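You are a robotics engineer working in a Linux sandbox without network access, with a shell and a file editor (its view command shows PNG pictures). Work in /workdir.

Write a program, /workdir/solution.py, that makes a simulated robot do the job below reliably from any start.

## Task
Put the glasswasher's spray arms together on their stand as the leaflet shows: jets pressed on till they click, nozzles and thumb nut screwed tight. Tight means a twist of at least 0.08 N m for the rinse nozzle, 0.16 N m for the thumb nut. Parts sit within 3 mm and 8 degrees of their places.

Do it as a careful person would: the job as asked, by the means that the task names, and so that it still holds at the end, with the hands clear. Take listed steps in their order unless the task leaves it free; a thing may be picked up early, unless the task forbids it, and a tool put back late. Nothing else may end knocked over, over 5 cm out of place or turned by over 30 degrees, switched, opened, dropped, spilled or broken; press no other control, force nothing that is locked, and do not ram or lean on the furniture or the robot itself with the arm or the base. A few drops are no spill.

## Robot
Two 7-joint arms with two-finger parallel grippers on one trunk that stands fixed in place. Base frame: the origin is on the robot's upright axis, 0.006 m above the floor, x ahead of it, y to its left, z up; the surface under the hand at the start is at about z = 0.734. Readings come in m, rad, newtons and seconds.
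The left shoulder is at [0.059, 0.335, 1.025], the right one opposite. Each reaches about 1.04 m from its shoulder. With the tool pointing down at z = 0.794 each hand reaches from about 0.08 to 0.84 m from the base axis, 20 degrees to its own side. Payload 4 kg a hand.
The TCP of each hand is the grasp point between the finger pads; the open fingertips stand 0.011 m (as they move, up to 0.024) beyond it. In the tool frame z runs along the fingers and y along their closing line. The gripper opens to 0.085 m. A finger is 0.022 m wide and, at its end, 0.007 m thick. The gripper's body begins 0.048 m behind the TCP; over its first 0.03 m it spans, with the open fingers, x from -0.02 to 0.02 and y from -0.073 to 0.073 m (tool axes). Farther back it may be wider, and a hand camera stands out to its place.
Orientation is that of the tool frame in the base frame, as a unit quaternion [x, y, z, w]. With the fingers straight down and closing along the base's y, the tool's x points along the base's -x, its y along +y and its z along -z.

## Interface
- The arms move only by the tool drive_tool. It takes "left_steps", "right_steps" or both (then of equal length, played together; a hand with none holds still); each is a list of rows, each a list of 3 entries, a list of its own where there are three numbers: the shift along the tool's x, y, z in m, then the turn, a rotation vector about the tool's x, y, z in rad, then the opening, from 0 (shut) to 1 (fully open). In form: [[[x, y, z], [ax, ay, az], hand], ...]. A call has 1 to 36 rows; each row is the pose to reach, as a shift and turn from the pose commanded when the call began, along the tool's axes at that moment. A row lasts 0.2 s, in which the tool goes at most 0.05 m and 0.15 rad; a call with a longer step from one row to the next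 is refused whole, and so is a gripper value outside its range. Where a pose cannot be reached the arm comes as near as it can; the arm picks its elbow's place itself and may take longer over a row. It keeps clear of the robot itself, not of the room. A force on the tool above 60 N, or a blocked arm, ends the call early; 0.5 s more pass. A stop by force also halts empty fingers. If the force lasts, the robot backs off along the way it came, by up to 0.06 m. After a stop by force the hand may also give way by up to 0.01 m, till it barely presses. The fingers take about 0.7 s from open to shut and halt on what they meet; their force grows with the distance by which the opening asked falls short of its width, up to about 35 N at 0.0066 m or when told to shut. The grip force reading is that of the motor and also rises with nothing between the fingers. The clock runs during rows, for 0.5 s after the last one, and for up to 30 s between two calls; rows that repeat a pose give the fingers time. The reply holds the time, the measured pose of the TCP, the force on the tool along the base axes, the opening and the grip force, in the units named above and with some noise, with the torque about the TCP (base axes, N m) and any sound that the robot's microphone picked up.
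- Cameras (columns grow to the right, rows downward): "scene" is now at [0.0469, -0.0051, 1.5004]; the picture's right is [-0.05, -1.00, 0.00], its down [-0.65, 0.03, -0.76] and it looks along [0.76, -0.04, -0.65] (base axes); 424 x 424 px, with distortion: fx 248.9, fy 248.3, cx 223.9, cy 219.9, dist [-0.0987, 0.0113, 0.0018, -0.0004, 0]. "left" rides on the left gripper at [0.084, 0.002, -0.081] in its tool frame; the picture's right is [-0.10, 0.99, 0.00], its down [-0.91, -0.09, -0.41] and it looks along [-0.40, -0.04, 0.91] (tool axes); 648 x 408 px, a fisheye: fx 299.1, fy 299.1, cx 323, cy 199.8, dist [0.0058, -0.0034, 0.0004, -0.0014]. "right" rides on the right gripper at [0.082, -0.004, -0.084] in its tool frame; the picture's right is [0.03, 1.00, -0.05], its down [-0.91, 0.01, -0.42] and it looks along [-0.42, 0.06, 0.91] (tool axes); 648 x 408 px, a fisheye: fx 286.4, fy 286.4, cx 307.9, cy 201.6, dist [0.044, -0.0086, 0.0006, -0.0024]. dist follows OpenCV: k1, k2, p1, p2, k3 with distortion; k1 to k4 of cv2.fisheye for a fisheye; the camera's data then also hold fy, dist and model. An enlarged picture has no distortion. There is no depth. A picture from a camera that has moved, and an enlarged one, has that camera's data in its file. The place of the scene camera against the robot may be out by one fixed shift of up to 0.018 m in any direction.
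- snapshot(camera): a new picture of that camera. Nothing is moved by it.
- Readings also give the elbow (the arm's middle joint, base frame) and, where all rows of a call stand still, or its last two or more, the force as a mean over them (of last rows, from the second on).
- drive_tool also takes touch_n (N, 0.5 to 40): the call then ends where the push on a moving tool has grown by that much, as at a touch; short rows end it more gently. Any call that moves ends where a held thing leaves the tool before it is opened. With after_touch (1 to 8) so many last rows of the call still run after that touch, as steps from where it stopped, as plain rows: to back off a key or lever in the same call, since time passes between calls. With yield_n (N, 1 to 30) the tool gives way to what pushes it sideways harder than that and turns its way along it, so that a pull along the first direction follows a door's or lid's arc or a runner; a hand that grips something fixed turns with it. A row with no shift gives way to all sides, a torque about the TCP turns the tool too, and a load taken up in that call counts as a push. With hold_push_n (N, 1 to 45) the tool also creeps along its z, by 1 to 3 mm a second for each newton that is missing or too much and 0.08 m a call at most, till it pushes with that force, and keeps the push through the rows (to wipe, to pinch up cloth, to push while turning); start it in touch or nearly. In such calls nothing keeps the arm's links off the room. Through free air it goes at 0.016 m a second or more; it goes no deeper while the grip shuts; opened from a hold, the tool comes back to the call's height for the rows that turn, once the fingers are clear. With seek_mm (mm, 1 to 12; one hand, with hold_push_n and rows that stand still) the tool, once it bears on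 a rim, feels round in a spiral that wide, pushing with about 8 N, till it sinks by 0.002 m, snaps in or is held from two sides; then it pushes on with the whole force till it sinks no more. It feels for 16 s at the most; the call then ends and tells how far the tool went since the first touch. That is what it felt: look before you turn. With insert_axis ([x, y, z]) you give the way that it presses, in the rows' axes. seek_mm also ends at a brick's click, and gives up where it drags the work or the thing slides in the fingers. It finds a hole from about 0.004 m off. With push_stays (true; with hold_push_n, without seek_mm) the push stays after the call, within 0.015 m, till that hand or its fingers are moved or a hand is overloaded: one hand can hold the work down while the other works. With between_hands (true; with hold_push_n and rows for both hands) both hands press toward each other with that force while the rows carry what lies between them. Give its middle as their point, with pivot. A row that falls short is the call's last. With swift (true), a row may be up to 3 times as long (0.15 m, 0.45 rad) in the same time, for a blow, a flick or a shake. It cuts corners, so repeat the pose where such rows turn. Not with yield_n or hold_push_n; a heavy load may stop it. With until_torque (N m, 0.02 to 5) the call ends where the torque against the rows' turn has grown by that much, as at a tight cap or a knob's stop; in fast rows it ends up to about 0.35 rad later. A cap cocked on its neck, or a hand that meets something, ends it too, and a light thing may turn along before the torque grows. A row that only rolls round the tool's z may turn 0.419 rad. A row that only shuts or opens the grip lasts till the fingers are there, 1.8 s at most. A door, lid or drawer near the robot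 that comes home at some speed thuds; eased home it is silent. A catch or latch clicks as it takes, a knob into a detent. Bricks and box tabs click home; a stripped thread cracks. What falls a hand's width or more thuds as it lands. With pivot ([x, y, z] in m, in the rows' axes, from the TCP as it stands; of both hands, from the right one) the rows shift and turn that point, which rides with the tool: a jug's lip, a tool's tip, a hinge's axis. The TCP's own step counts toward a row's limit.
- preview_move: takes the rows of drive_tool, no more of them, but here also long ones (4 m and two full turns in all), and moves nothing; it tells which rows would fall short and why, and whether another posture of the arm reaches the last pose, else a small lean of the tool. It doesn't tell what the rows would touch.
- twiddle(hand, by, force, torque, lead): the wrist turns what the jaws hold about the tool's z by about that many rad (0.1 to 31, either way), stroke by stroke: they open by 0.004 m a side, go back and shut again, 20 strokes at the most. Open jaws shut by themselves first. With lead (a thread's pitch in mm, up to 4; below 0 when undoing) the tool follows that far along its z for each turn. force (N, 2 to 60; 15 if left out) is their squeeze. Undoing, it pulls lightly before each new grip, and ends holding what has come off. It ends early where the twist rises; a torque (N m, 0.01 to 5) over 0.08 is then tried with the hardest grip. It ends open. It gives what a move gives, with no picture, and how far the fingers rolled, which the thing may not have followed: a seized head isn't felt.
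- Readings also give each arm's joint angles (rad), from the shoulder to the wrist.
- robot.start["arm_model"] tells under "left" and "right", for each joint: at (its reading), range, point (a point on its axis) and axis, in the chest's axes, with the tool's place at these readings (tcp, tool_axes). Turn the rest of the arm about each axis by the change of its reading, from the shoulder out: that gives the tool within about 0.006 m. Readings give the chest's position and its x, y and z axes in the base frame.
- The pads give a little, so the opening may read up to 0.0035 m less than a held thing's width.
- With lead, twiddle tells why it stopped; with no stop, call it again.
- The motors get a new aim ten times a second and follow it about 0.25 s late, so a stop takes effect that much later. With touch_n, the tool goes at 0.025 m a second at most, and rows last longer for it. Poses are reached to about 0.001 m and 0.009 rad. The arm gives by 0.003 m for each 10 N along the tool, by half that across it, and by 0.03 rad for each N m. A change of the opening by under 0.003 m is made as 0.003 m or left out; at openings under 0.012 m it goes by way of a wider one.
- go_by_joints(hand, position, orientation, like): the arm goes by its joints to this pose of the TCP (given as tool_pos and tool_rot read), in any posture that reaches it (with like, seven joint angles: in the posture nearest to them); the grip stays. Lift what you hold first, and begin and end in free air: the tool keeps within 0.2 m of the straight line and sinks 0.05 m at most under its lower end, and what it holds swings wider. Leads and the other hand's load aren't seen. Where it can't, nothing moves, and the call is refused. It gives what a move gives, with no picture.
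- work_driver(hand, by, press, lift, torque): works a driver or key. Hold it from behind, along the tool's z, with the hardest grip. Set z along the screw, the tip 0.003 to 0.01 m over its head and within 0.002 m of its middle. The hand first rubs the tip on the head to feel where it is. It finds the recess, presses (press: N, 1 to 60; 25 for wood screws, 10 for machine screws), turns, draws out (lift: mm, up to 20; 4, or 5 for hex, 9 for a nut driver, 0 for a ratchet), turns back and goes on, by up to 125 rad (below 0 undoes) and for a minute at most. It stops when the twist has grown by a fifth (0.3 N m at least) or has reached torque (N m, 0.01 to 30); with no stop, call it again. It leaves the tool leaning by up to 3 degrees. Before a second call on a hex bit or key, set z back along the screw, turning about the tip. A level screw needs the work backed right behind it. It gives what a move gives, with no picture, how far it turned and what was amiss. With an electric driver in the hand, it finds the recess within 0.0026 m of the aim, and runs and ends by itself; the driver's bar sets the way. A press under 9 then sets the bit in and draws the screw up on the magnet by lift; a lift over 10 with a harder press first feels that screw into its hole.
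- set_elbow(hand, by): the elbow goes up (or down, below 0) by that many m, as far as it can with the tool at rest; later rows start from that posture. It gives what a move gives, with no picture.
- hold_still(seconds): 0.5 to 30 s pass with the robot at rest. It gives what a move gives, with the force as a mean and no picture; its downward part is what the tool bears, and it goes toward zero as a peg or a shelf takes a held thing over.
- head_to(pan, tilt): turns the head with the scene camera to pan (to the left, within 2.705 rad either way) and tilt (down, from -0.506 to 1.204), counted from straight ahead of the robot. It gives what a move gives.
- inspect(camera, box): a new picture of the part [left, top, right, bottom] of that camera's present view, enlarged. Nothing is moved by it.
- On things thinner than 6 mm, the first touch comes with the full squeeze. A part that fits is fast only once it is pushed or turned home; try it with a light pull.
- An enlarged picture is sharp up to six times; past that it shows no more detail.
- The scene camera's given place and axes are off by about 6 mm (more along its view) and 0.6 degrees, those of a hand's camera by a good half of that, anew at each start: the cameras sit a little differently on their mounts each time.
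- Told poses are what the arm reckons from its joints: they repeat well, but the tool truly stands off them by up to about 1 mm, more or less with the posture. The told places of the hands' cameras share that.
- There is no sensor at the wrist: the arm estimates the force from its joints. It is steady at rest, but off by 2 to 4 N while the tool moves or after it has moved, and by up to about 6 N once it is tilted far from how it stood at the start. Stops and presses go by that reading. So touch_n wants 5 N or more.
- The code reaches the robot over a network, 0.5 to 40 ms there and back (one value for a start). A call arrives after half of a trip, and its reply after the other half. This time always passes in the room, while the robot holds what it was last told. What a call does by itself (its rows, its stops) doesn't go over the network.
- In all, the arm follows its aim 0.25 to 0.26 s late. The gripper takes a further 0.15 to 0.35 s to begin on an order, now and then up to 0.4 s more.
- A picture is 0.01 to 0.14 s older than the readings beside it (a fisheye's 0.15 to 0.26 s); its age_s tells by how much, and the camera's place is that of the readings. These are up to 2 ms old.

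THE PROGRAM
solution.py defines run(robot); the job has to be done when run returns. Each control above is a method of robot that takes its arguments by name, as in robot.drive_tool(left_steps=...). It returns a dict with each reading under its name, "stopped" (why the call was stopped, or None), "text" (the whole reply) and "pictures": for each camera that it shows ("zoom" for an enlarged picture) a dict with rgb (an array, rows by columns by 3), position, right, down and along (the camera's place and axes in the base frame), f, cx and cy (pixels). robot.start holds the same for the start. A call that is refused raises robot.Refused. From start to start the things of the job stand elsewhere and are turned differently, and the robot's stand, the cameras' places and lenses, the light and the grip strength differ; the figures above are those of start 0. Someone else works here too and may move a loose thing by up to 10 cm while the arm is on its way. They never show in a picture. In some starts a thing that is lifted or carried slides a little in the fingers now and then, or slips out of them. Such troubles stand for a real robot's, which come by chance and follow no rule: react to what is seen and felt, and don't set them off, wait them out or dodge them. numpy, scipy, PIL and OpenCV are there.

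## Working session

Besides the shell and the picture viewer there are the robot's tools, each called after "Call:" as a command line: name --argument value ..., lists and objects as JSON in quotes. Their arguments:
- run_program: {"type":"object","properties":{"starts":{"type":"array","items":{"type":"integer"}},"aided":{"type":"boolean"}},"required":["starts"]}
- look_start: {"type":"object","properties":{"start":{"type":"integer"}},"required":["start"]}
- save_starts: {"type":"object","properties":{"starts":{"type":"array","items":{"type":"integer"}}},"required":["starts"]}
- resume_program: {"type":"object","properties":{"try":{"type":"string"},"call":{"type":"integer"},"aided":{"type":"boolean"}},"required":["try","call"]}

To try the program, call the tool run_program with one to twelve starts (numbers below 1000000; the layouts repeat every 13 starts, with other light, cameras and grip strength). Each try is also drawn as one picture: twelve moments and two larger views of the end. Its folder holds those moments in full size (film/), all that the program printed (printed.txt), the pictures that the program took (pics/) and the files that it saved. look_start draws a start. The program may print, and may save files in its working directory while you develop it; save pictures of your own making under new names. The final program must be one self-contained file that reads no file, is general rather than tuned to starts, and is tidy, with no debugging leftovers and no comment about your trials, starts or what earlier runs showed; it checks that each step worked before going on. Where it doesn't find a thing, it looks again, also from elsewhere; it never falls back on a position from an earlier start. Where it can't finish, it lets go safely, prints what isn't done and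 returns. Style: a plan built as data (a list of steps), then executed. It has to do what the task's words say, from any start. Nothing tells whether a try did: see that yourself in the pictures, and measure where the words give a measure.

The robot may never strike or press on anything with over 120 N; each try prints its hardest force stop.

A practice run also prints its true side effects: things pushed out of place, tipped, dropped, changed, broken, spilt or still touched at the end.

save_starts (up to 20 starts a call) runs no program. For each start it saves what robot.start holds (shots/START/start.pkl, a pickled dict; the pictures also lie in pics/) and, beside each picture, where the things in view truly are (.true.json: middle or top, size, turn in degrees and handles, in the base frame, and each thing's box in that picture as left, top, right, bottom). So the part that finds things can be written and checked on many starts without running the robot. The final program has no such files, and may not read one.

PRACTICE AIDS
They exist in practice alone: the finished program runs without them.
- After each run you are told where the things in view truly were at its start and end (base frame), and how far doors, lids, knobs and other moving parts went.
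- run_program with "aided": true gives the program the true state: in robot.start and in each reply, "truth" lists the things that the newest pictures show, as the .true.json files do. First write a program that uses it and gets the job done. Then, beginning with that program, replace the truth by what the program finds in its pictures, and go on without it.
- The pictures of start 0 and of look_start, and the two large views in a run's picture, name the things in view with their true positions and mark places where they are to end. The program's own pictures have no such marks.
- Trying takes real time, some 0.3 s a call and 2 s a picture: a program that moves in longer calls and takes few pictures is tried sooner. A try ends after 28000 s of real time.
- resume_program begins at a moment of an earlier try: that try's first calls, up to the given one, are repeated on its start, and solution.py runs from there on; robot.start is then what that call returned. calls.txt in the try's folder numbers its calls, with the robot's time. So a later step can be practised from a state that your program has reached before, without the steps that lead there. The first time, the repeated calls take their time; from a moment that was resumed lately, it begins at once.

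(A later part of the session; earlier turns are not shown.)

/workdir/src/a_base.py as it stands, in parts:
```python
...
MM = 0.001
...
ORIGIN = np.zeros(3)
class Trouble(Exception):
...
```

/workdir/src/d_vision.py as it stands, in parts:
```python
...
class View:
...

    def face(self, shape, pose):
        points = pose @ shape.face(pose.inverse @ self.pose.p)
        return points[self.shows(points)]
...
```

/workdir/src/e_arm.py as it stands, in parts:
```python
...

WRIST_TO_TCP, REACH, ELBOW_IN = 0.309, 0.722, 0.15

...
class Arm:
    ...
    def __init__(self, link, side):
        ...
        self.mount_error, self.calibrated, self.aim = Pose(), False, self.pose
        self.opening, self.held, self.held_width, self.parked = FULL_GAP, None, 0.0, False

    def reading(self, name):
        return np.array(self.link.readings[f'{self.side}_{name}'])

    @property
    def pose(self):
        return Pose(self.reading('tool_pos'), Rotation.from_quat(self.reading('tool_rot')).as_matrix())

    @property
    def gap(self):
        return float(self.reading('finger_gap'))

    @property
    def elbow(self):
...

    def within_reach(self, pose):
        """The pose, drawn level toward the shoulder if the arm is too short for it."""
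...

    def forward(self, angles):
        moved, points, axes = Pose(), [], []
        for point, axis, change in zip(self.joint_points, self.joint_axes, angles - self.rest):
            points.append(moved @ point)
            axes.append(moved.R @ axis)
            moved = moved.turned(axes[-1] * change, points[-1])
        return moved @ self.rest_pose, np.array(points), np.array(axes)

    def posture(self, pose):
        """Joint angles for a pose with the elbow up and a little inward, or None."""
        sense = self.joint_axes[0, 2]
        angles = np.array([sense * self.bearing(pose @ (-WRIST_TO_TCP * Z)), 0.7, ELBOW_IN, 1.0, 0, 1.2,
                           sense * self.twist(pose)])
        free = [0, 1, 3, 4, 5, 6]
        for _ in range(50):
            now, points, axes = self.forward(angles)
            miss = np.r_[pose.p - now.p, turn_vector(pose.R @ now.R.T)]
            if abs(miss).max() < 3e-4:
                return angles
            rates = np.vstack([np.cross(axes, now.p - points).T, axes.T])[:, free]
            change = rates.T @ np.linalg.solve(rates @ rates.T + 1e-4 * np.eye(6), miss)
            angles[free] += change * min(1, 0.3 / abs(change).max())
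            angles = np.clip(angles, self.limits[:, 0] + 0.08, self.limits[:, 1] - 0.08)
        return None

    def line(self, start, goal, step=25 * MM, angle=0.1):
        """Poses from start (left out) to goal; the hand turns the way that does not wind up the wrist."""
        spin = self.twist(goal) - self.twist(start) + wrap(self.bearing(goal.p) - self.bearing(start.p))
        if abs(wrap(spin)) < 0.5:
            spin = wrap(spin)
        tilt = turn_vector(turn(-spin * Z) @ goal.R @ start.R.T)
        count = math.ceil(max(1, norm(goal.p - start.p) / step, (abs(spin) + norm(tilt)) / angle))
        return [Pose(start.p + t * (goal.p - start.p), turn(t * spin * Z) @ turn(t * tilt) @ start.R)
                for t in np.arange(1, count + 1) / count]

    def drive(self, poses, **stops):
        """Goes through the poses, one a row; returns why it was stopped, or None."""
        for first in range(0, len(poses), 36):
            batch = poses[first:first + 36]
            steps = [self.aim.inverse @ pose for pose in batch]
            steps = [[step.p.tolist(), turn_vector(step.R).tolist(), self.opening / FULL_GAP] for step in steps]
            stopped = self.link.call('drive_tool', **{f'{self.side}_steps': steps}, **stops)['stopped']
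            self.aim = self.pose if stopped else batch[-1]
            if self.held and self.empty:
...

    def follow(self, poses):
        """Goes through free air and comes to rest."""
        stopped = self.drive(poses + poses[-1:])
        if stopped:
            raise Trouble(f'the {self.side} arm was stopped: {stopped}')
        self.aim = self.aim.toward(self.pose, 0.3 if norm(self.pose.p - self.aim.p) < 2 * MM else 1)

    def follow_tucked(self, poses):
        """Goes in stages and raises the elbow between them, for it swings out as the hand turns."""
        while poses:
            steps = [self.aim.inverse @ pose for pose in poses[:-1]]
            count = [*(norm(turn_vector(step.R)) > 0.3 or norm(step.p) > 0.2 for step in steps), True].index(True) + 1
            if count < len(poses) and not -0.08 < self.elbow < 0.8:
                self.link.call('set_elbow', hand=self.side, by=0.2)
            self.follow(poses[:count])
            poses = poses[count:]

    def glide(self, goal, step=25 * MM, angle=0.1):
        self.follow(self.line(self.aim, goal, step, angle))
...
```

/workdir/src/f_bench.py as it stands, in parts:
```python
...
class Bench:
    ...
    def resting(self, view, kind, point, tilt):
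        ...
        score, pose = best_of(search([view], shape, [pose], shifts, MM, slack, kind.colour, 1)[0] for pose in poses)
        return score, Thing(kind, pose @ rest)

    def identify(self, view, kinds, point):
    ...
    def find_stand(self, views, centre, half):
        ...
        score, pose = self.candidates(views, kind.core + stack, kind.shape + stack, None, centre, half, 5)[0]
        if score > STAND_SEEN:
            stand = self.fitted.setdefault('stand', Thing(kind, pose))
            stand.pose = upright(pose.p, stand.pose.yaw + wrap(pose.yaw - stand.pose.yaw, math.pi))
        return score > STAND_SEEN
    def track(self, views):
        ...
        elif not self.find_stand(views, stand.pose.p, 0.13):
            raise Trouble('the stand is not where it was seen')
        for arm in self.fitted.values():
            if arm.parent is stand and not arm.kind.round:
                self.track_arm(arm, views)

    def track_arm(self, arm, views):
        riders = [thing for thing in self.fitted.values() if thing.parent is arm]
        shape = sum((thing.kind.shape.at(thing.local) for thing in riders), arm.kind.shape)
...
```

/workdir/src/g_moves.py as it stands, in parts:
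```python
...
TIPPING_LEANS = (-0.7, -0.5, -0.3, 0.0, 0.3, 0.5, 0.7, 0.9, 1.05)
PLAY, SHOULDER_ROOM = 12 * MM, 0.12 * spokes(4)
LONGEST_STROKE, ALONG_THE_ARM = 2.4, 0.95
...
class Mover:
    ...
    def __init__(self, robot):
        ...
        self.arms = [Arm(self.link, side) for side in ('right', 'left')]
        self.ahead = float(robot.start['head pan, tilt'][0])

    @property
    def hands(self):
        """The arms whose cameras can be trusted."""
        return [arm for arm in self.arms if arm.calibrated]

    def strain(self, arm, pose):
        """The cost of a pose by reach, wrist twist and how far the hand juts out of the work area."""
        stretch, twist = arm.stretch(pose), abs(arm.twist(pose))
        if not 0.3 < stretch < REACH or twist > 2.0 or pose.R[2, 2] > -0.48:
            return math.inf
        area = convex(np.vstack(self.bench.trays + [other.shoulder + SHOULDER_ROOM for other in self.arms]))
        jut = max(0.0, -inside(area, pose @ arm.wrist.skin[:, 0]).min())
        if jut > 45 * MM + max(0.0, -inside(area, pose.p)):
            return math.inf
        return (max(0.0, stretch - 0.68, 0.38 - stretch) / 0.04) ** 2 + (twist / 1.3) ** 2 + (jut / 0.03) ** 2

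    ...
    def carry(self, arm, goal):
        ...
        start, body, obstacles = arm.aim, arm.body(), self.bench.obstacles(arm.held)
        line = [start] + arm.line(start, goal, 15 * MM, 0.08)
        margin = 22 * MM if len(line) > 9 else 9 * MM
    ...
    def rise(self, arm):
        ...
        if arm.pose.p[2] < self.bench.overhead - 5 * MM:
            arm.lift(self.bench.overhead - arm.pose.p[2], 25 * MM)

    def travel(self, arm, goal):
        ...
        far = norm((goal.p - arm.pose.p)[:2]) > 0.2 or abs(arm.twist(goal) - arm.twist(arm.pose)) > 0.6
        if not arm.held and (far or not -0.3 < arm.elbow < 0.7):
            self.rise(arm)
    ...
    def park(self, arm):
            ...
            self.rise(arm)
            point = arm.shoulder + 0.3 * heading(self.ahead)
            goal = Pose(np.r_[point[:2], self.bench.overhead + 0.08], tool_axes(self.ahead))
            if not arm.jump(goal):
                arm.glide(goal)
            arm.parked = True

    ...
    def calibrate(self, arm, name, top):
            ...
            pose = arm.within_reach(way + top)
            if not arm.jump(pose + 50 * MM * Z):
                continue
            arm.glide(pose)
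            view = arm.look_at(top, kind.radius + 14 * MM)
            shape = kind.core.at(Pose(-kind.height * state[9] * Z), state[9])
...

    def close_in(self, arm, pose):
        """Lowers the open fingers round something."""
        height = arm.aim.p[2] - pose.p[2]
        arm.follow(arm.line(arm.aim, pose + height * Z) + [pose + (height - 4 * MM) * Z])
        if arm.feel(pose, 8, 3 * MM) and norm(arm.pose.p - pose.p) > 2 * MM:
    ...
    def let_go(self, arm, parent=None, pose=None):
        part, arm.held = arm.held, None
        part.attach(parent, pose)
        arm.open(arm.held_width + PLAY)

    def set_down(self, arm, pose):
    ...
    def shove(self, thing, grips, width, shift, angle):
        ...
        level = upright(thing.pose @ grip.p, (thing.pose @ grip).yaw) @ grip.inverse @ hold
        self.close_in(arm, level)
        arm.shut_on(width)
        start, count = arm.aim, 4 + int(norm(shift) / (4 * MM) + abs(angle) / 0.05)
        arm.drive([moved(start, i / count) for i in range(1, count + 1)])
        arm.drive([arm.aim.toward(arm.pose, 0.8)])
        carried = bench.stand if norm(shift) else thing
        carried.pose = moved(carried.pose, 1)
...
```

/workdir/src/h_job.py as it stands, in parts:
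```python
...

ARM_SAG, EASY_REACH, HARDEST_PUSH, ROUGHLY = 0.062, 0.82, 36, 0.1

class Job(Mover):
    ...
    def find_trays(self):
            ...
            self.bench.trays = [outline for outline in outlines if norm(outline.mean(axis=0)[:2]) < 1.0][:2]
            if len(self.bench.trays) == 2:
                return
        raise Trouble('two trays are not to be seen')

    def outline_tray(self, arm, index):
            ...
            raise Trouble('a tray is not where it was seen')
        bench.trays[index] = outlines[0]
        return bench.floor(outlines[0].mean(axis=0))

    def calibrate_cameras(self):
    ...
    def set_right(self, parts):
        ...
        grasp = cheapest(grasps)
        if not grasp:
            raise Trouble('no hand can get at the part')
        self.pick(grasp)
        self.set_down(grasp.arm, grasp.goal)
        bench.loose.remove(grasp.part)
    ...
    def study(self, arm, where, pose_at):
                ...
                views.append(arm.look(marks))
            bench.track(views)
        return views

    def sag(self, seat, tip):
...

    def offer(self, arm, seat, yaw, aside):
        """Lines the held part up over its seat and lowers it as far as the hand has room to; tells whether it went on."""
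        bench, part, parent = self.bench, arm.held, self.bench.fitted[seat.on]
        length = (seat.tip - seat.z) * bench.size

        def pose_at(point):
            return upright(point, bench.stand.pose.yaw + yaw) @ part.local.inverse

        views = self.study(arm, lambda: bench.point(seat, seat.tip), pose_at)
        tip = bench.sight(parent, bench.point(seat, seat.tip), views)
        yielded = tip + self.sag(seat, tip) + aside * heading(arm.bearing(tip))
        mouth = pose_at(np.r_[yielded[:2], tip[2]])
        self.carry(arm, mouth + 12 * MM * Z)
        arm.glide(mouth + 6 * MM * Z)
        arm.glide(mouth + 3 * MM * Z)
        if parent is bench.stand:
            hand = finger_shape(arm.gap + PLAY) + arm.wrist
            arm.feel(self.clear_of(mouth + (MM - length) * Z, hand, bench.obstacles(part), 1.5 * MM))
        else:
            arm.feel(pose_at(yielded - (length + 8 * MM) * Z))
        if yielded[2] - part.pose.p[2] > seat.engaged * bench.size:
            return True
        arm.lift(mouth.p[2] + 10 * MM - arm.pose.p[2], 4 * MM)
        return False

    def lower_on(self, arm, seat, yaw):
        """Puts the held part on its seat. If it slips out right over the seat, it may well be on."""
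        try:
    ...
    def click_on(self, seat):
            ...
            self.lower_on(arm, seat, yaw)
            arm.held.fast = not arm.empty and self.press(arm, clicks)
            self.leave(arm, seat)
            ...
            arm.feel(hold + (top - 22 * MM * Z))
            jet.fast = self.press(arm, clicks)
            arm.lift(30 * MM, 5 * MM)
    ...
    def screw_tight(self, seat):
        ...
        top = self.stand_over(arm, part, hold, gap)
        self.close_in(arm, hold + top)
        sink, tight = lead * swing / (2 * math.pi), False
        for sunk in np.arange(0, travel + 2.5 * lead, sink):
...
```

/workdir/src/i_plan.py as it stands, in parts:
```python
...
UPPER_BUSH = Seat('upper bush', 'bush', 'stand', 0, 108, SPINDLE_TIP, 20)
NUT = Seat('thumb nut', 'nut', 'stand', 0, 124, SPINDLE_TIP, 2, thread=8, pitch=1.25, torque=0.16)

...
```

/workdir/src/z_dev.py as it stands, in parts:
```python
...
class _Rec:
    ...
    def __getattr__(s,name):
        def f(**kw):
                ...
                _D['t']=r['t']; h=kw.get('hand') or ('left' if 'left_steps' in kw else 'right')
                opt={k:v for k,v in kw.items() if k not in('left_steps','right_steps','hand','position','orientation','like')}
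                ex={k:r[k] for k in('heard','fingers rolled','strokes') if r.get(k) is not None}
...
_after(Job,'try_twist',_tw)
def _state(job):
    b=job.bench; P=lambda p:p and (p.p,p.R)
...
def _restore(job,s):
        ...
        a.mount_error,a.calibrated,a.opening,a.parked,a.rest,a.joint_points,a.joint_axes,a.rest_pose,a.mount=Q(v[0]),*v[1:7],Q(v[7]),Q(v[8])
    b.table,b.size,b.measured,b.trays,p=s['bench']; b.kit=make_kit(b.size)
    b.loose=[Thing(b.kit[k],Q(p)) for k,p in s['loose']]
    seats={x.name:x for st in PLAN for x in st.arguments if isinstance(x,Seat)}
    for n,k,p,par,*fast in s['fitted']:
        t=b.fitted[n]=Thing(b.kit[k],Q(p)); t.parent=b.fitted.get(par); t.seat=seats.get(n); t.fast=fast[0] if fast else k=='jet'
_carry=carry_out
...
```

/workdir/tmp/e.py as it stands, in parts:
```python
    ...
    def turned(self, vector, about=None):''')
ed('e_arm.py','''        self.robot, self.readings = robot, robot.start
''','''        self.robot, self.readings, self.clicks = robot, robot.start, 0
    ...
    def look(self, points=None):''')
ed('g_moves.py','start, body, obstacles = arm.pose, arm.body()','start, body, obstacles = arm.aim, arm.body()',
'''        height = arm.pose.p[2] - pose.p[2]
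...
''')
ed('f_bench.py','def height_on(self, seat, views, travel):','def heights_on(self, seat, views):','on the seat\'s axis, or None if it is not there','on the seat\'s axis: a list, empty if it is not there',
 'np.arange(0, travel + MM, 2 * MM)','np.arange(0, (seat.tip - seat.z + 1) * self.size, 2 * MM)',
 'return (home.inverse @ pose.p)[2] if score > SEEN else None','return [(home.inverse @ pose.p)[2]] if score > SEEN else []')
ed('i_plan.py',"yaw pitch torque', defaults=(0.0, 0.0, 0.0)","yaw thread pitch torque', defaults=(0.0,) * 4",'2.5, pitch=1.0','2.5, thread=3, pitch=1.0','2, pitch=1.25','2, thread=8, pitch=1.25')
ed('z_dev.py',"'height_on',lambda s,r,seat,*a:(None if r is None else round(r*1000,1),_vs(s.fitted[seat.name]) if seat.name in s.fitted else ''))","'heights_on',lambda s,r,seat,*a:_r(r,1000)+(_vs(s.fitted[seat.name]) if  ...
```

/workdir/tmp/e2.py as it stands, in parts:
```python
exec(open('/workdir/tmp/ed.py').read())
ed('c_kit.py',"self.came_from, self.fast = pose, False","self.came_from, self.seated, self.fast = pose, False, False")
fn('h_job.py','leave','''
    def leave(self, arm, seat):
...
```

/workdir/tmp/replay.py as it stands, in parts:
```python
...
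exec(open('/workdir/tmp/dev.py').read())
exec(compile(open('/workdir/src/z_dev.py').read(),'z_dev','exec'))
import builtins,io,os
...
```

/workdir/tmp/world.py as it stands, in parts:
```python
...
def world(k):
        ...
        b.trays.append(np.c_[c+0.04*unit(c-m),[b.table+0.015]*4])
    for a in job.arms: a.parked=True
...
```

```bash
cd /workdir && sed "s/q3=.*ey=[^ ]*//" runs/032_start10/log.txt | cut -c1-200
```

```text
 #1 snapshot 
 #2 snapshot 
 #3 drive r n=2 t=232 p=[592.8 -601.1 820.6] F=[0 3 1] gap=17.7    
      [('spindl', [0.606, -0.484, 0.811], 0), ('wash a', [0.606, -0.484, 0.792], 3), ('wash j', [0.595, -0.601, 0.801], 4)]
 #4 drive r n=2 t=233 p=[593.7 -600.9 819.5] F=[1 2 7] gap=17.7    
      [('spindl', [0.606, -0.484, 0.811], 0), ('wash a', [0.606, -0.484, 0.792], 4), ('wash j', [0.596, -0.601, 0.8], 4)]
 #5 drive r n=2 t=234 p=[594.7 -600.9 819.2] F=[0 2 10] gap=17.7    
      [('spindl', [0.606, -0.484, 0.811], 0), ('wash a', [0.606, -0.484, 0.792], 4), ('wash j', [0.597, -0.602, 0.799], 4)]
 #6 drive r n=2 t=235 p=[595.2 -600.9 818.7] F=[0 3 14] gap=17.7    
      [('spindl', [0.606, -0.484, 0.811], 0), ('wash a', [0.606, -0.484, 0.792], 4), ('wash j', [0.598, -0.602, 0.799], 4)]
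 #7 drive r n=2 t=236 p=[595.9 -601.0 818.3] F=[-1 1 16] gap=17.7    
      [('spindl', [0.606, -0.484, 0.811], 0), ('wash a', [0.606, -0.484, 0.792], 4), ('wash j', [0.599, -0.602, 0.799], 3)]
 #8 drive r n=2 t=237 p=[596.4 -600.9 817.9] F=[-2 -1 20] gap=17.7    
      [('spindl', [0.606, -0.484, 0.811], 0), ('wash a', [0.606, -0.484, 0.792], 4), ('wash j', [0.599, -0.602, 0.798], 3)]
 #9 drive r n=2 t=238 p=[597.1 -600.9 817.6] F=[-2 -3 22] gap=17.7    
      [('spindl', [0.606, -0.484, 0.811], 0), ('wash a', [0.606, -0.484, 0.792], 5), ('wash j', [0.6, -0.601, 0.798], 3)]
 #10 drive r n=2 t=239 p=[597.6 -600.6 816.3] F=[-3 -5 26] gap=17.7   {'heard': 'snap'} 
      [('spindl', [0.606, -0.484, 0.811], 0), ('wash a', [0.606, -0.484, 0.792], 5), ('wash j', [0.601, -0.601, 0.797], 4)]
 #11 drive r n=9 t=241 p=[592.6 -600.5 819.2] F=[0 3 -1] gap=17.7    
 #12 drive r n=2 t=242 p=[593.1 -601.7 820.2] F=[2 -0 -4] gap=35.2    
 #13 drive r n=5 t=244 p=[593.1 -602.0 870.3] F=[0 1 -1] gap=35.2    
      [('spindl', [0.606, -0.484, 0.811], 0), ('wash a', [0.606, -0.483, 0.791], 0)]
```

```bash
cd /workdir
cat > tmp/e1.py <<'E'
exec(open('/workdir/tmp/ed.py').read())
A='e_arm.py'
ed(A,"WRIST_TO_TCP, REACH, ELBOW_IN = 0.309, 0.722, 0.15","WRIST_TO_TCP, REACH, ELBOW_IN, ELBOW_ROOM = 0.309, 0.722, 0.15, 0.055",
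"self.opening, self.held, self.held_width, self.parked = FULL_GAP, None, 0.0, False\n",
"self.opening, self.held, self.held_width, self.parked = FULL_GAP, None, 0.0, False\n        self.area = None\n",
'''    @property
    def elbow(self):
        """How far the elbow is swung inward."""
        return self.reading('joint angles')[2]
''','''    @property
    def angles(self):
        return self.reading('joint angles')

    @property
    def lag(self):
        """How far the tool stands over its aim. The arm is springy, so this tells of a force better than the reading."""
        return self.pose.p[2] - self.aim.p[2]
''',
'''    def within_reach(self, pose):''','''    def jut(self, pose):
        """How far the hand stands out of the work area, beyond which there may be a wall."""
        return max(0.0, -inside(self.area, pose @ self.wrist.skin[:, 0]).min())

    def within_reach(self, pose):''')
fn(A,'forward','''
    def forward(self, angles):
        """The tool's pose at some joint angles, how it moves with each joint, and the elbow's place."""
        moved, points, axes = Pose(), [], []
        for point, axis, change in zip(self.joint_points, self.joint_axes, angles - self.rest):
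            points.append(moved @ point)
            axes.append(moved.R @ axis)
            moved = moved.turned(axes[-1] * change, points[-1])
        pose = moved @ self.rest_pose
        return pose, np.c_[np.cross(axes, pose.p - points), axes].T, points[3]

    def solve(self, angles, pose, free=1):
        """The joint angles for a pose that the least motion leads to, as the arm itself picks them, or None."""
        for _ in range(50):
            now, rates, _ = self.forward(angles)
            miss, rates = np.r_[pose.p - now.p, turn_vector(pose.R @ now.R.T)], rates * free
            if abs(miss).max() < 3e-4:
                return angles
            change = rates.T @ np.linalg.solve(rates @ rates.T + 1e-4 * np.eye(6), miss)
            angles = np.clip(angles + change * min(1, 0.3 / abs(change).max()), *(self.limits + [0.08, -0.08]).T)
        return None
''')
fn(A,'posture','''
    def posture(self, pose):
        """Joint angles for a pose with the elbow up and a little inward, or None."""
        sense = self.joint_axes[0, 2]
        guess = [sense * self.bearing(pose @ (-WRIST_TO_TCP * Z)), 0.7, ELBOW_IN, 1.0, 0, 1.2, sense * self.twist(pose)]
        return self.solve(np.array(guess), pose, np.arange(7) != 2)

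    def clear_run(self, angles, poses):
        """Through how many of the poses the elbow would stay up, and swung inward or well within the work area."""
        as_reckoned = self.forward(angles)[0] @ self.aim.inverse
        for count, pose in enumerate(poses):
            found = self.solve(angles, as_reckoned @ pose)
            angles = angles if found is None else found
            inward = math.sin(angles[1]) * math.sin(angles[2])
            if not -0.4 < inward < 0.72 or (inward < 0.02 and inside(self.area, self.forward(angles)[2]) < ELBOW_ROOM):
                return count
        return len(poses)

    def tuck(self, poses):
        """Swings the elbow, with the tool at rest in free air, so that it stays clear longest along the poses."""
        here, rates, _ = self.forward(self.angles)
        trails = [([self.angles], sense * np.linalg.svd(rates)[2][-1]) for sense in (1, -1)]
        longest, hops = self.clear_run(self.angles, poses), []
        while trails and longest < len(poses):
            trail, way = trails.pop(0)
            angles = self.solve(trail[-1] + 0.2 * way / abs(way).max(), here)
            if angles is not None and len(trail) < 12 and norm(angles - trail[-1]) > 0.1:
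                trails.append((trail + [angles], angles - trail[-1]))
                run = self.clear_run(angles, poses)
                if run > longest:
                    longest, hops = run, trail[1:] + [angles]
        for angles in hops:
            if not self.hop(self.aim, angles):
                break
''')
fn(A,'drive','''
    def route(self, start, goal, step=25 * MM, angle=0.1):
        """A line, bent toward the middle of the work area where the hand would jut out on the way."""
        allowed, middle = max(self.jut(start), self.jut(goal)), self.area.mean(axis=0)
        return [pose + max(0.0, self.jut(pose) - allowed) * heading(bearing(middle - pose.p))
                for pose in self.line(start, goal, step, angle)]

    def drive(self, poses, **stops):
        """Goes through the poses, in one row each where that will do; returns why it was stopped, or None."""
        path = [self.aim]
        for pose in poses:
            last, step = path[-1], path[-1].inverse @ pose
            count = 1 + int(max(norm(step.p) / 0.045, norm(turn_vector(step.R)) / 0.14))
            path += [last.toward(pose, (i + 1) / count) for i in range(count)]
        for first in range(1, len(path), 36):
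            batch = path[first:first + 36]
            steps = [self.aim.inverse @ pose for pose in batch]
            steps = [[step.p.tolist(), turn_vector(step.R).tolist(), self.opening / FULL_GAP] for step in steps]
            stopped = self.link.call('drive_tool', **{f'{self.side}_steps': steps}, **stops)['stopped']
            self.aim = self.pose if stopped else batch[-1]
            if self.held and self.empty:
                raise Trouble(f'the {self.held.kind.name} is no longer between the fingers')
            if stopped:
                return stopped
        return None
''')
fn(A,'follow_tucked','''
    def follow_tucked(self, poses):
        """Goes through free air, and halts to set the elbow right wherever it would swing out."""
        count = self.clear_run(self.angles, poses)
        while poses:
            if count:
                self.follow(poses[:count])
            poses = poses[count:]
            self.tuck(poses)
            count = max(2, self.clear_run(self.angles, poses))
''')
fn(A,'lift','''
    def upward(self, height, step):
        return [self.within_reach(pose) for pose in self.line(self.aim, self.aim + height * Z, step)]

    def lift(self, height, step=15 * MM):
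        self.follow(self.upward(height, step))
''')
fn(A,'jump','''
    def bear_on(self, goal):
        """Goes down toward a pose till the hand bears lightly on something."""
        if self.feel(goal):
            for pose in self.line(self.aim, goal, 2 * MM):
                if self.drive([pose]) or self.lag > 4.5 * MM:
                    break

    def push(self, way, force, rows):
        """Lets the tool creep along a way till it pushes with a force."""
        self.drive([self.aim] * rows, hold_push_n=force, insert_axis=(way @ self.aim.R).tolist())

    def relax(self):
        """Takes off most of the force with which the hand bears on something."""
        if norm(self.pose.p - self.aim.p) > 2 * MM:
            self.drive([self.aim.toward(self.pose, 0.8)])

    def hop(self, goal, angles):
        """Goes to a pose by the joints; tells whether it did."""
        try:
            reply = self.link.call('go_by_joints', hand=self.side, position=goal.p.tolist(),
                                   orientation=Rotation.from_matrix(goal.R).as_quat().tolist(), like=angles.tolist())
        except Trouble:
            return False
        self.aim = self.pose if reply['stopped'] else goal
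        return not reply['stopped']

    def jump(self, goal):
        """Goes to a pose high over the work: by the joints, unless the hand would swing out on that way."""
        angles = self.posture(goal)
        if angles is not None:
            juts = [self.jut(self.forward(between)[0]) for between in np.linspace(self.angles, angles, 9)]
            if max(juts) < max(juts[0], juts[-1]) + 8 * MM and self.hop(goal, angles):
                return
        self.follow_tucked(self.route(self.aim, goal))
''')

G='g_moves.py'
ed(G,"PLAY, SHOULDER_ROOM = 12 * MM, 0.12 * spokes(4)","PLAY, FARTHEST_JUT, SHOULDER_ROOM = 12 * MM, 32 * MM, 0.12 * spokes(4)",
"""        self.ahead = float(robot.start['head pan, tilt'][0])
""","""        self.ahead = float(robot.start['head pan, tilt'][0])
        self.mark_area([np.array([arm.pose.p, self.parking(arm).p]) for arm in self.arms])

    def mark_area(self, outlines):
        \"\"\"Notes the work area: what lies between the shoulders and some outlines is taken to be open above.\"\"\"
        area = convex(np.vstack(outlines + [arm.shoulder + SHOULDER_ROOM for arm in self.arms]))
        for arm in self.arms:
            arm.area = area

    def parking(self, arm):
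        point = arm.shoulder + 0.28 * heading(self.ahead)
        return Pose(np.r_[point[:2], self.bench.overhead + 0.08], tool_axes(self.ahead))
""",
"""        area = convex(np.vstack(self.bench.trays + [other.shoulder + SHOULDER_ROOM for other in self.arms]))
        jut = max(0.0, -inside(area, pose @ arm.wrist.skin[:, 0]).min())
        if jut > 45 * MM + max(0.0, -inside(area, pose.p)):
            return math.inf
""","""        jut, hand = arm.jut(pose), pose @ np.outer((0, -WRIST_TO_TCP), Z)
        if jut > FARTHEST_JUT + max(0.0, -inside(arm.area, pose.p)):
            return math.inf
        if any(norm((hand - self.parking(other).p)[:, :2]).min() < 0.22 for other in self.arms if other is not arm):
            return math.inf
""",
"line = [start] + arm.line(start, goal, 15 * MM, 0.08)","line = [start] + arm.route(start, goal, 15 * MM, 0.08)",
"arm.lift(self.bench.overhead - arm.pose.p[2], 25 * MM)","arm.follow_tucked(arm.upward(self.bench.overhead - arm.pose.p[2], 25 * MM))",
"if not arm.held and (far or not -0.3 < arm.elbow < 0.7):","if far and not arm.held:",
"""            point = arm.shoulder + 0.3 * heading(self.ahead)
            goal = Pose(np.r_[point[:2], self.bench.overhead + 0.08], tool_axes(self.ahead))
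            if not arm.jump(goal):
                arm.glide(goal)
""","""            arm.jump(self.parking(arm))
""",
"""            if not arm.jump(pose + 50 * MM * Z):
                continue
            arm.glide(pose)
""","""            if arm.posture(pose + 50 * MM * Z) is None:
                continue
            arm.jump(pose + 50 * MM * Z)
            arm.follow_tucked(arm.line(arm.aim, pose))
""",
'''    def close_in(self, arm, pose):
        """Lowers the open fingers round something."""
        height = arm.aim.p[2] - pose.p[2]
''','''    def close_in(self, arm, pose, later=()):
        """Lowers the open fingers round something, with the elbow set for the poses that come later."""
        height = arm.aim.p[2] - pose.p[2]
        arm.tuck([*arm.line(arm.aim, pose), *later])
''',
"""        part, arm.held = arm.held, None
        part.attach(parent, pose)
""","""        part, arm.held = arm.held, None
        arm.relax()
        part.attach(parent, pose)
""",
"""        self.close_in(arm, level)
        arm.shut_on(width)
        start, count = arm.aim, 4 + int(norm(shift) / (4 * MM) + abs(angle) / 0.05)
        arm.drive([moved(start, i / count) for i in range(1, count + 1)])
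        arm.drive([arm.aim.toward(arm.pose, 0.8)])
""","""        count = 4 + int(norm(shift) / (4 * MM) + abs(angle) / 0.05)
        path = [moved(level, (i + 1) / count) for i in range(count)]
        self.close_in(arm, level, path)
        arm.shut_on(width)
        arm.drive(path)
        arm.relax()
""")

B='f_bench.py'
ed(B,"""        return score, Thing(kind, pose @ rest)
""","""        return score * ramp(view.share_shown(shape, pose), 0.3, 0.8), Thing(kind, pose @ rest)
""",
"""        if score > STAND_SEEN:
            stand.pose = pose
""","""        if score > SEEN:
            stand.pose = pose
""",
"""            raise Trouble('the stand is not where it was seen')
        for arm in self.fitted.values():
            if arm.parent is stand and not arm.kind.round:
""","""            raise Trouble('the stand is not where it was seen')
        self.track_arms(views)

    def track_arms(self, views):
        for arm in self.fitted.values():
            if arm.parent is self.stand and not arm.kind.round:
""")
ed('d_vision.py',"""    def face(self, shape, pose):
""","""    def share_shown(self, shape, pose):
        return self.shows(pose @ shape.outline(pose.inverse @ self.pose.p)[0]).mean()

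    def face(self, shape, pose):
""")

H='h_job.py'
ed(H,"ARM_SAG, EASY_REACH, HARDEST_PUSH, ROUGHLY = 0.062, 0.82, 36, 0.1",
"ARM_SAG, EASY_REACH, ROUGHLY = 0.062, 0.82, 0.1\nPUSHES = (13, 18, 22, 26, 30, 34, 39, 44)\nON_THE_RIM, RETRIES = 6.5 * MM * Y, (0.8 * MM * X, -0.8 * MM * X)",
"""            if len(self.bench.trays) == 2:
                return
""","""            if len(self.bench.trays) == 2:
                self.mark_area(self.bench.trays)
                return
""",
"""        bench.trays[index] = outlines[0]
""","""        bench.trays[index] = outlines[0]
        self.mark_area(bench.trays)
""",
"""        if not grasp:
            raise Trouble('no hand can get at the part')
""","""        if not grasp:
            bench.loose = []
            raise Trouble('no hand can get at the part')
""",
"""            bench.track(views)
        return views
""","""            (bench.track if wide else bench.track_arms)(views)
        return views
""",
"arm.held.fast = not arm.empty and self.press(arm, clicks)","arm.held.fast = not arm.empty and self.press(arm, seat, clicks)",
"jet.fast = self.press(arm, clicks)","jet.fast = self.press(arm, seat, clicks)",
"""        self.close_in(arm, hold + top)
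        sink, tight""","""        turning = [(hold + top).turned(-angle * Z, top) for angle in np.arange(0.1, swing + 0.05, 0.1)]
        self.close_in(arm, hold + top, turning)
        swing = min(swing, max(0.6, 0.1 * arm.clear_run(arm.angles, turning)))
        sink, tight""")
fn(H,'sag','''
    def sagged(self, seat, tip):
        """The pose of the tip of a peg or stud once its arm, which is loose on the spindle, is pressed down."""
        if not seat.x:
            return Pose(tip)
        arm, size = self.bench.fitted[seat.on], self.bench.size
        outward = np.sign(seat.x) * heading(arm.pose.yaw)
        drop = max(0.0, tip[2] - arm.pose.p[2] - (seat.tip - ARM_SAG * abs(seat.x)) * size)
        way = (seat.tip * size - arm.kind.height / 2) / abs(seat.x * size) * outward - Z
        return Pose(tip + drop * way, turn(ARM_SAG * np.cross(Z, outward)))
''')
fn(H,'offer','''
    def offer(self, arm, seat, yaw, aside):
        """Lines the held part up over its seat and lowers it as far as it goes or as the hand has room to.

        Returns the pose that the hand came down from, and the height of the seat's tip.
        """
        bench, part = self.bench, arm.held

        def pose_at(point):
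            return upright(point, bench.stand.pose.yaw + yaw) @ part.local.inverse

        views = self.study(arm, lambda: bench.point(seat, seat.tip), pose_at)
        seen = bench.sight(bench.fitted[seat.on], bench.point(seat, seat.tip), views)
        tip = self.sagged(seat, seen)
        mouth = tip @ pose_at(ORIGIN) @ Pose(aside)
        over, goal = mouth + (seen[2] - tip.p[2] + 12 * MM) * Z, mouth + (seat.z - seat.tip) * bench.size * Z
        if seat.x or seat.thread:
            goal += -8 * MM * Z
        else:
            goal = self.clear_of(goal + MM * Z, finger_shape(arm.gap + PLAY) + arm.wrist, bench.obstacles(part), 1.5 * MM)
        self.carry(arm, over)
        arm.tuck(arm.line(over, goal))
        arm.glide(over + -6 * MM * Z)
        arm.glide(over + -9 * MM * Z)
        arm.bear_on(goal)
        return over, tip.p[2]
''')
fn(H,'lower_on','''
    def work_on(self, arm, seat, yaw):
        """Offers the held part till it has gone down over the tip of its seat, or withstands a light pull.

        A threaded part goes on by so little that the tip's height is felt first, with the part's rim.
        """
        part, felt = arm.held, None
        for aside in [ON_THE_RIM] * bool(seat.thread) + [ORIGIN, *RETRIES]:
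            over, seen = self.offer(arm, seat, yaw, aside)
            if aside is ON_THE_RIM:
                felt = part.pose.p[2]
            if (felt or seen) - part.pose.p[2] > seat.engaged * self.bench.size:
                return
            down = arm.pose
            arm.drive(arm.line(arm.aim, over, 4 * MM))
            if arm.lag < -3.5 * MM:
                arm.drive(arm.line(arm.aim, down, 4 * MM))
                return
        raise Trouble(f'the {seat.kind} does not go on')

    def lower_on(self, arm, seat, yaw):
        """Puts the held part on its seat. If it slips out right over the seat, it may well be on."""
        try:
            self.work_on(arm, seat, yaw)
        except Trouble:
            if not arm.empty or norm((arm.held.pose.p - self.bench.point(seat, seat.tip))[:2]) > 12 * MM:
                raise
''')
fn(H,'press','''
    def press(self, arm, seat, clicks):
        """Pushes on a jet harder and harder till a click is heard, then eases off; tells whether it came.

        Out beyond the stand's plate the push is aimed inward, so that the stand does not tip.
        """
        bench, start = self.bench, arm.pose
        inward = heading(bearing(bench.stand.pose.p - bench.point(seat, 0)))
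        way = unit((0.45 if abs(seat.x) > PLATE[0] else ARM_SAG) * inward - Z)
        for force in PUSHES:
            if self.link.clicks > clicks or start.p[2] - arm.pose.p[2] > 10 * MM:
                break
            arm.push(way, force, 4)
        arm.push(way, 4, 7)
        arm.aim = arm.pose + 3 * MM * way
        return self.link.clicks > clicks
''')
ed('i_plan.py',"SPINDLE_TIP, 2, thread=8","SPINDLE_TIP, 2.2, thread=8")
ed('z_dev.py',"opt={k:v for k,v in kw.items() if k not in('left_steps','right_steps','hand','position','orientation','like')}",
"opt={k:v for k,v in kw.items() if k not in('left_steps','right_steps','hand','position','orientation','like','insert_axis')}",
"def _state(job):","""_after(Job,'offer',lambda s,r,arm,seat,yaw,aside:f'{seat.name} aside {_r(aside,1000)} depth {(r[1]-arm.held.pose.p[2])*1000:.1f} foot {arm.held.pose.p[2]*1000:.1f} lag {arm.lag*1000:.1f} {_py(arm.held)}')
_after(Job,'press',lambda s,r,arm,*a:f'{r} {_py(s.bench.stand)}')
def _state(job):""",
"    b.table,b.size,b.measured,b.trays,p=s['bench']; b.kit=make_kit(b.size)\n","    b.table,b.size,b.measured,b.trays,p=s['bench']; b.kit=make_kit(b.size)\n    if b.trays: job.mark_area(b.trays)\n",
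"t.fast=fast[0] if fast else k=='jet'","t.fast=fast[0]; t.seated=True")
E
python3 tmp/e1.py && sed -i 's/^    for a in job.arms: a.parked=True/    job.mark_area(b.trays)\n    for a in job.arms: a.parked=True/' tmp/world.py && grep -n "\.elbow\b\|set_elbow" src/*.py; cat tmp/dev.py | head -5; time python3 tmp/p1.py 0,0 0 1 2 3 4 31 19 7 21 9 10 11 25
```

```text
import glob,pickle,sys,time
sys.path.insert(0,'/workdir/tmp')
from mont import mont
for _f in sorted(glob.glob('/workdir/src/[a-y]_*.py')): exec(compile(open(_f).read(),_f,'exec'))
np.set_printoptions(precision=4,suppress=True,linewidth=180)
0 0.00 buR.7 waL.4/0 jeR.4 jeL.4 jeL.2 jeL.2 slR.4 riR.3/0 noR.4 noR.2 [R.8 1.8] [R.0 1.8] buR.3 nuR.3 [R.3 2.4] 8s
1 -0.03 buR.5 waL.7/0 jeR.2 jeR.3 jeL.3 jeL.2 slR.3 riR.2/0 noL.5 noR.2 [R.7 1.7] [R.0 1.8] buR.2 nuR.2 [R.3 2.4] 9s
2 -0.03 buR.7 waL.7/0 jeL.3 jeL.3 jeL.2 jeL.2 slR.4 riR.2/0 noR.4 noR.3 [R.7 1.4] [L.0 1.8] buR.2 nuR.2 [R.2 2.4] 11s
3 -0.04 buR.5 waR.5/0 jeR.2 jeR.3 jeL.3 jeL.3 slR.4 riR.2/0 noR.4 noL.2 [R.5 1.4] [R.0 1.8] buR.2 nuR.2 [R.2 2.4] 8s
4 -0.06 buR.5 waL.7/0 jeL.3 jeL.3 jeL.2 jeR.3 slR.3 riR.2/0 noR.3 noL.2 [R.7 1.5] [L.0 1.8] buR.2 nuR.2 [R.2 2.4] 9s
31 -0.02 buR.5 waL.5/30 jeL.3 jeR.2 jeL.3 jeL.3 slR.3 riR.3/0 noR.4 noL.2 [L.8 1.8] [L.0 1.8] buR.3 nuR.3 [L.4 2.4] 9s
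19 -0.04 buR.5 waL.5/15 jeL.4 jeL.5 jeL.3 jeL.3 slR.4 riR.2/0 noR.3 noR.2 [R.5 1.4] [R.0 1.7] buR.2 nuR.2 [R.2 2.4] 9s
7 -0.03 buR.7 waL.5/-30 jeL.3 jeL.3 jeL.3 jeL.3 slR.4 riR.3/0 noR.4 noR.2 [L.9 1.6] [L.0 1.8] buR.3 nuR.3 [R.4 2.4] 7s
21 -0.15 buR.5 waR.5/0 jeR.2 jeR.2 jeR.2 jeR.3 slR.3 riR.0/0 noR.5 noR.2 [R.7 1.8] [R.0 1.8] buR.0 nuR.0 [R.0 2.4] 7s
9 -0.20 buR.7 waR.7/0 jeR.2 jeR.2 jeR.3 - slR.4 riR.2/0 noR.2 noR.0 [R.0 1.6] [R.0 1.4] buR.0 nuR.2 [R.0 2.4] 5s
10 -0.16 buR.5 waR.5/0 jeR.2 jeR.2 jeR.2 jeR.2 slR.3 riR.2/0 noR.4 noR.3 [R.0 1.8] [R.0 1.8] buR.0 nuR.0 [R.0 2.4] 6s
11 -0.05 buR.5 waL.7/0 jeR.2 jeR.2 jeL.3 jeL.2 slR.4 riR.2/0 noR.4 noL.3 [R.7 1.6] [R.0 1.8] buR.2 nuR.2 [R.2 2.4] 8s
25 -0.05 buR.5 waR.5/0 jeR.2 jeR.2 jeL.4 jeL.4 slR.4 riR.2/0 noR.3 noL.3 [R.5 1.3] [L.2 1.8] buR.2 nuR.2 [R.2 2.4] 10s
real	1m47.671s
user	1m24.191s
sys	0m21.704s
```

```bash
cd /workdir && python3 - <<'E'
exec(open('/workdir/tmp/ed.py').read())
ed('e_arm.py','''        self.aim = self.pose if reply['stopped'] else goal
        return not reply['stopped']
''','''        self.aim = self.pose if reply['stopped'] else goal
        self.expect_no_stop(reply['stopped'])
        return True
''','''"""Goes to a pose by the joints; tells whether it did."""''','''"""Goes to a pose by the joints; tells whether there was a way."""''',
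'''    def follow(self, poses):
        """Goes through free air and comes to rest."""
        stopped = self.drive(poses + poses[-1:])
        if stopped:
            raise Trouble(f'the {self.side} arm was stopped: {stopped}')
''','''    def expect_no_stop(self, stopped):
        if stopped:
            raise Trouble(f'the {self.side} arm was stopped: {stopped}')

    def follow(self, poses):
        """Goes through free air and comes to rest."""
        self.expect_no_stop(self.drive(poses + poses[-1:]))
''')
E
./build.py
```

```text
2168 lines
```

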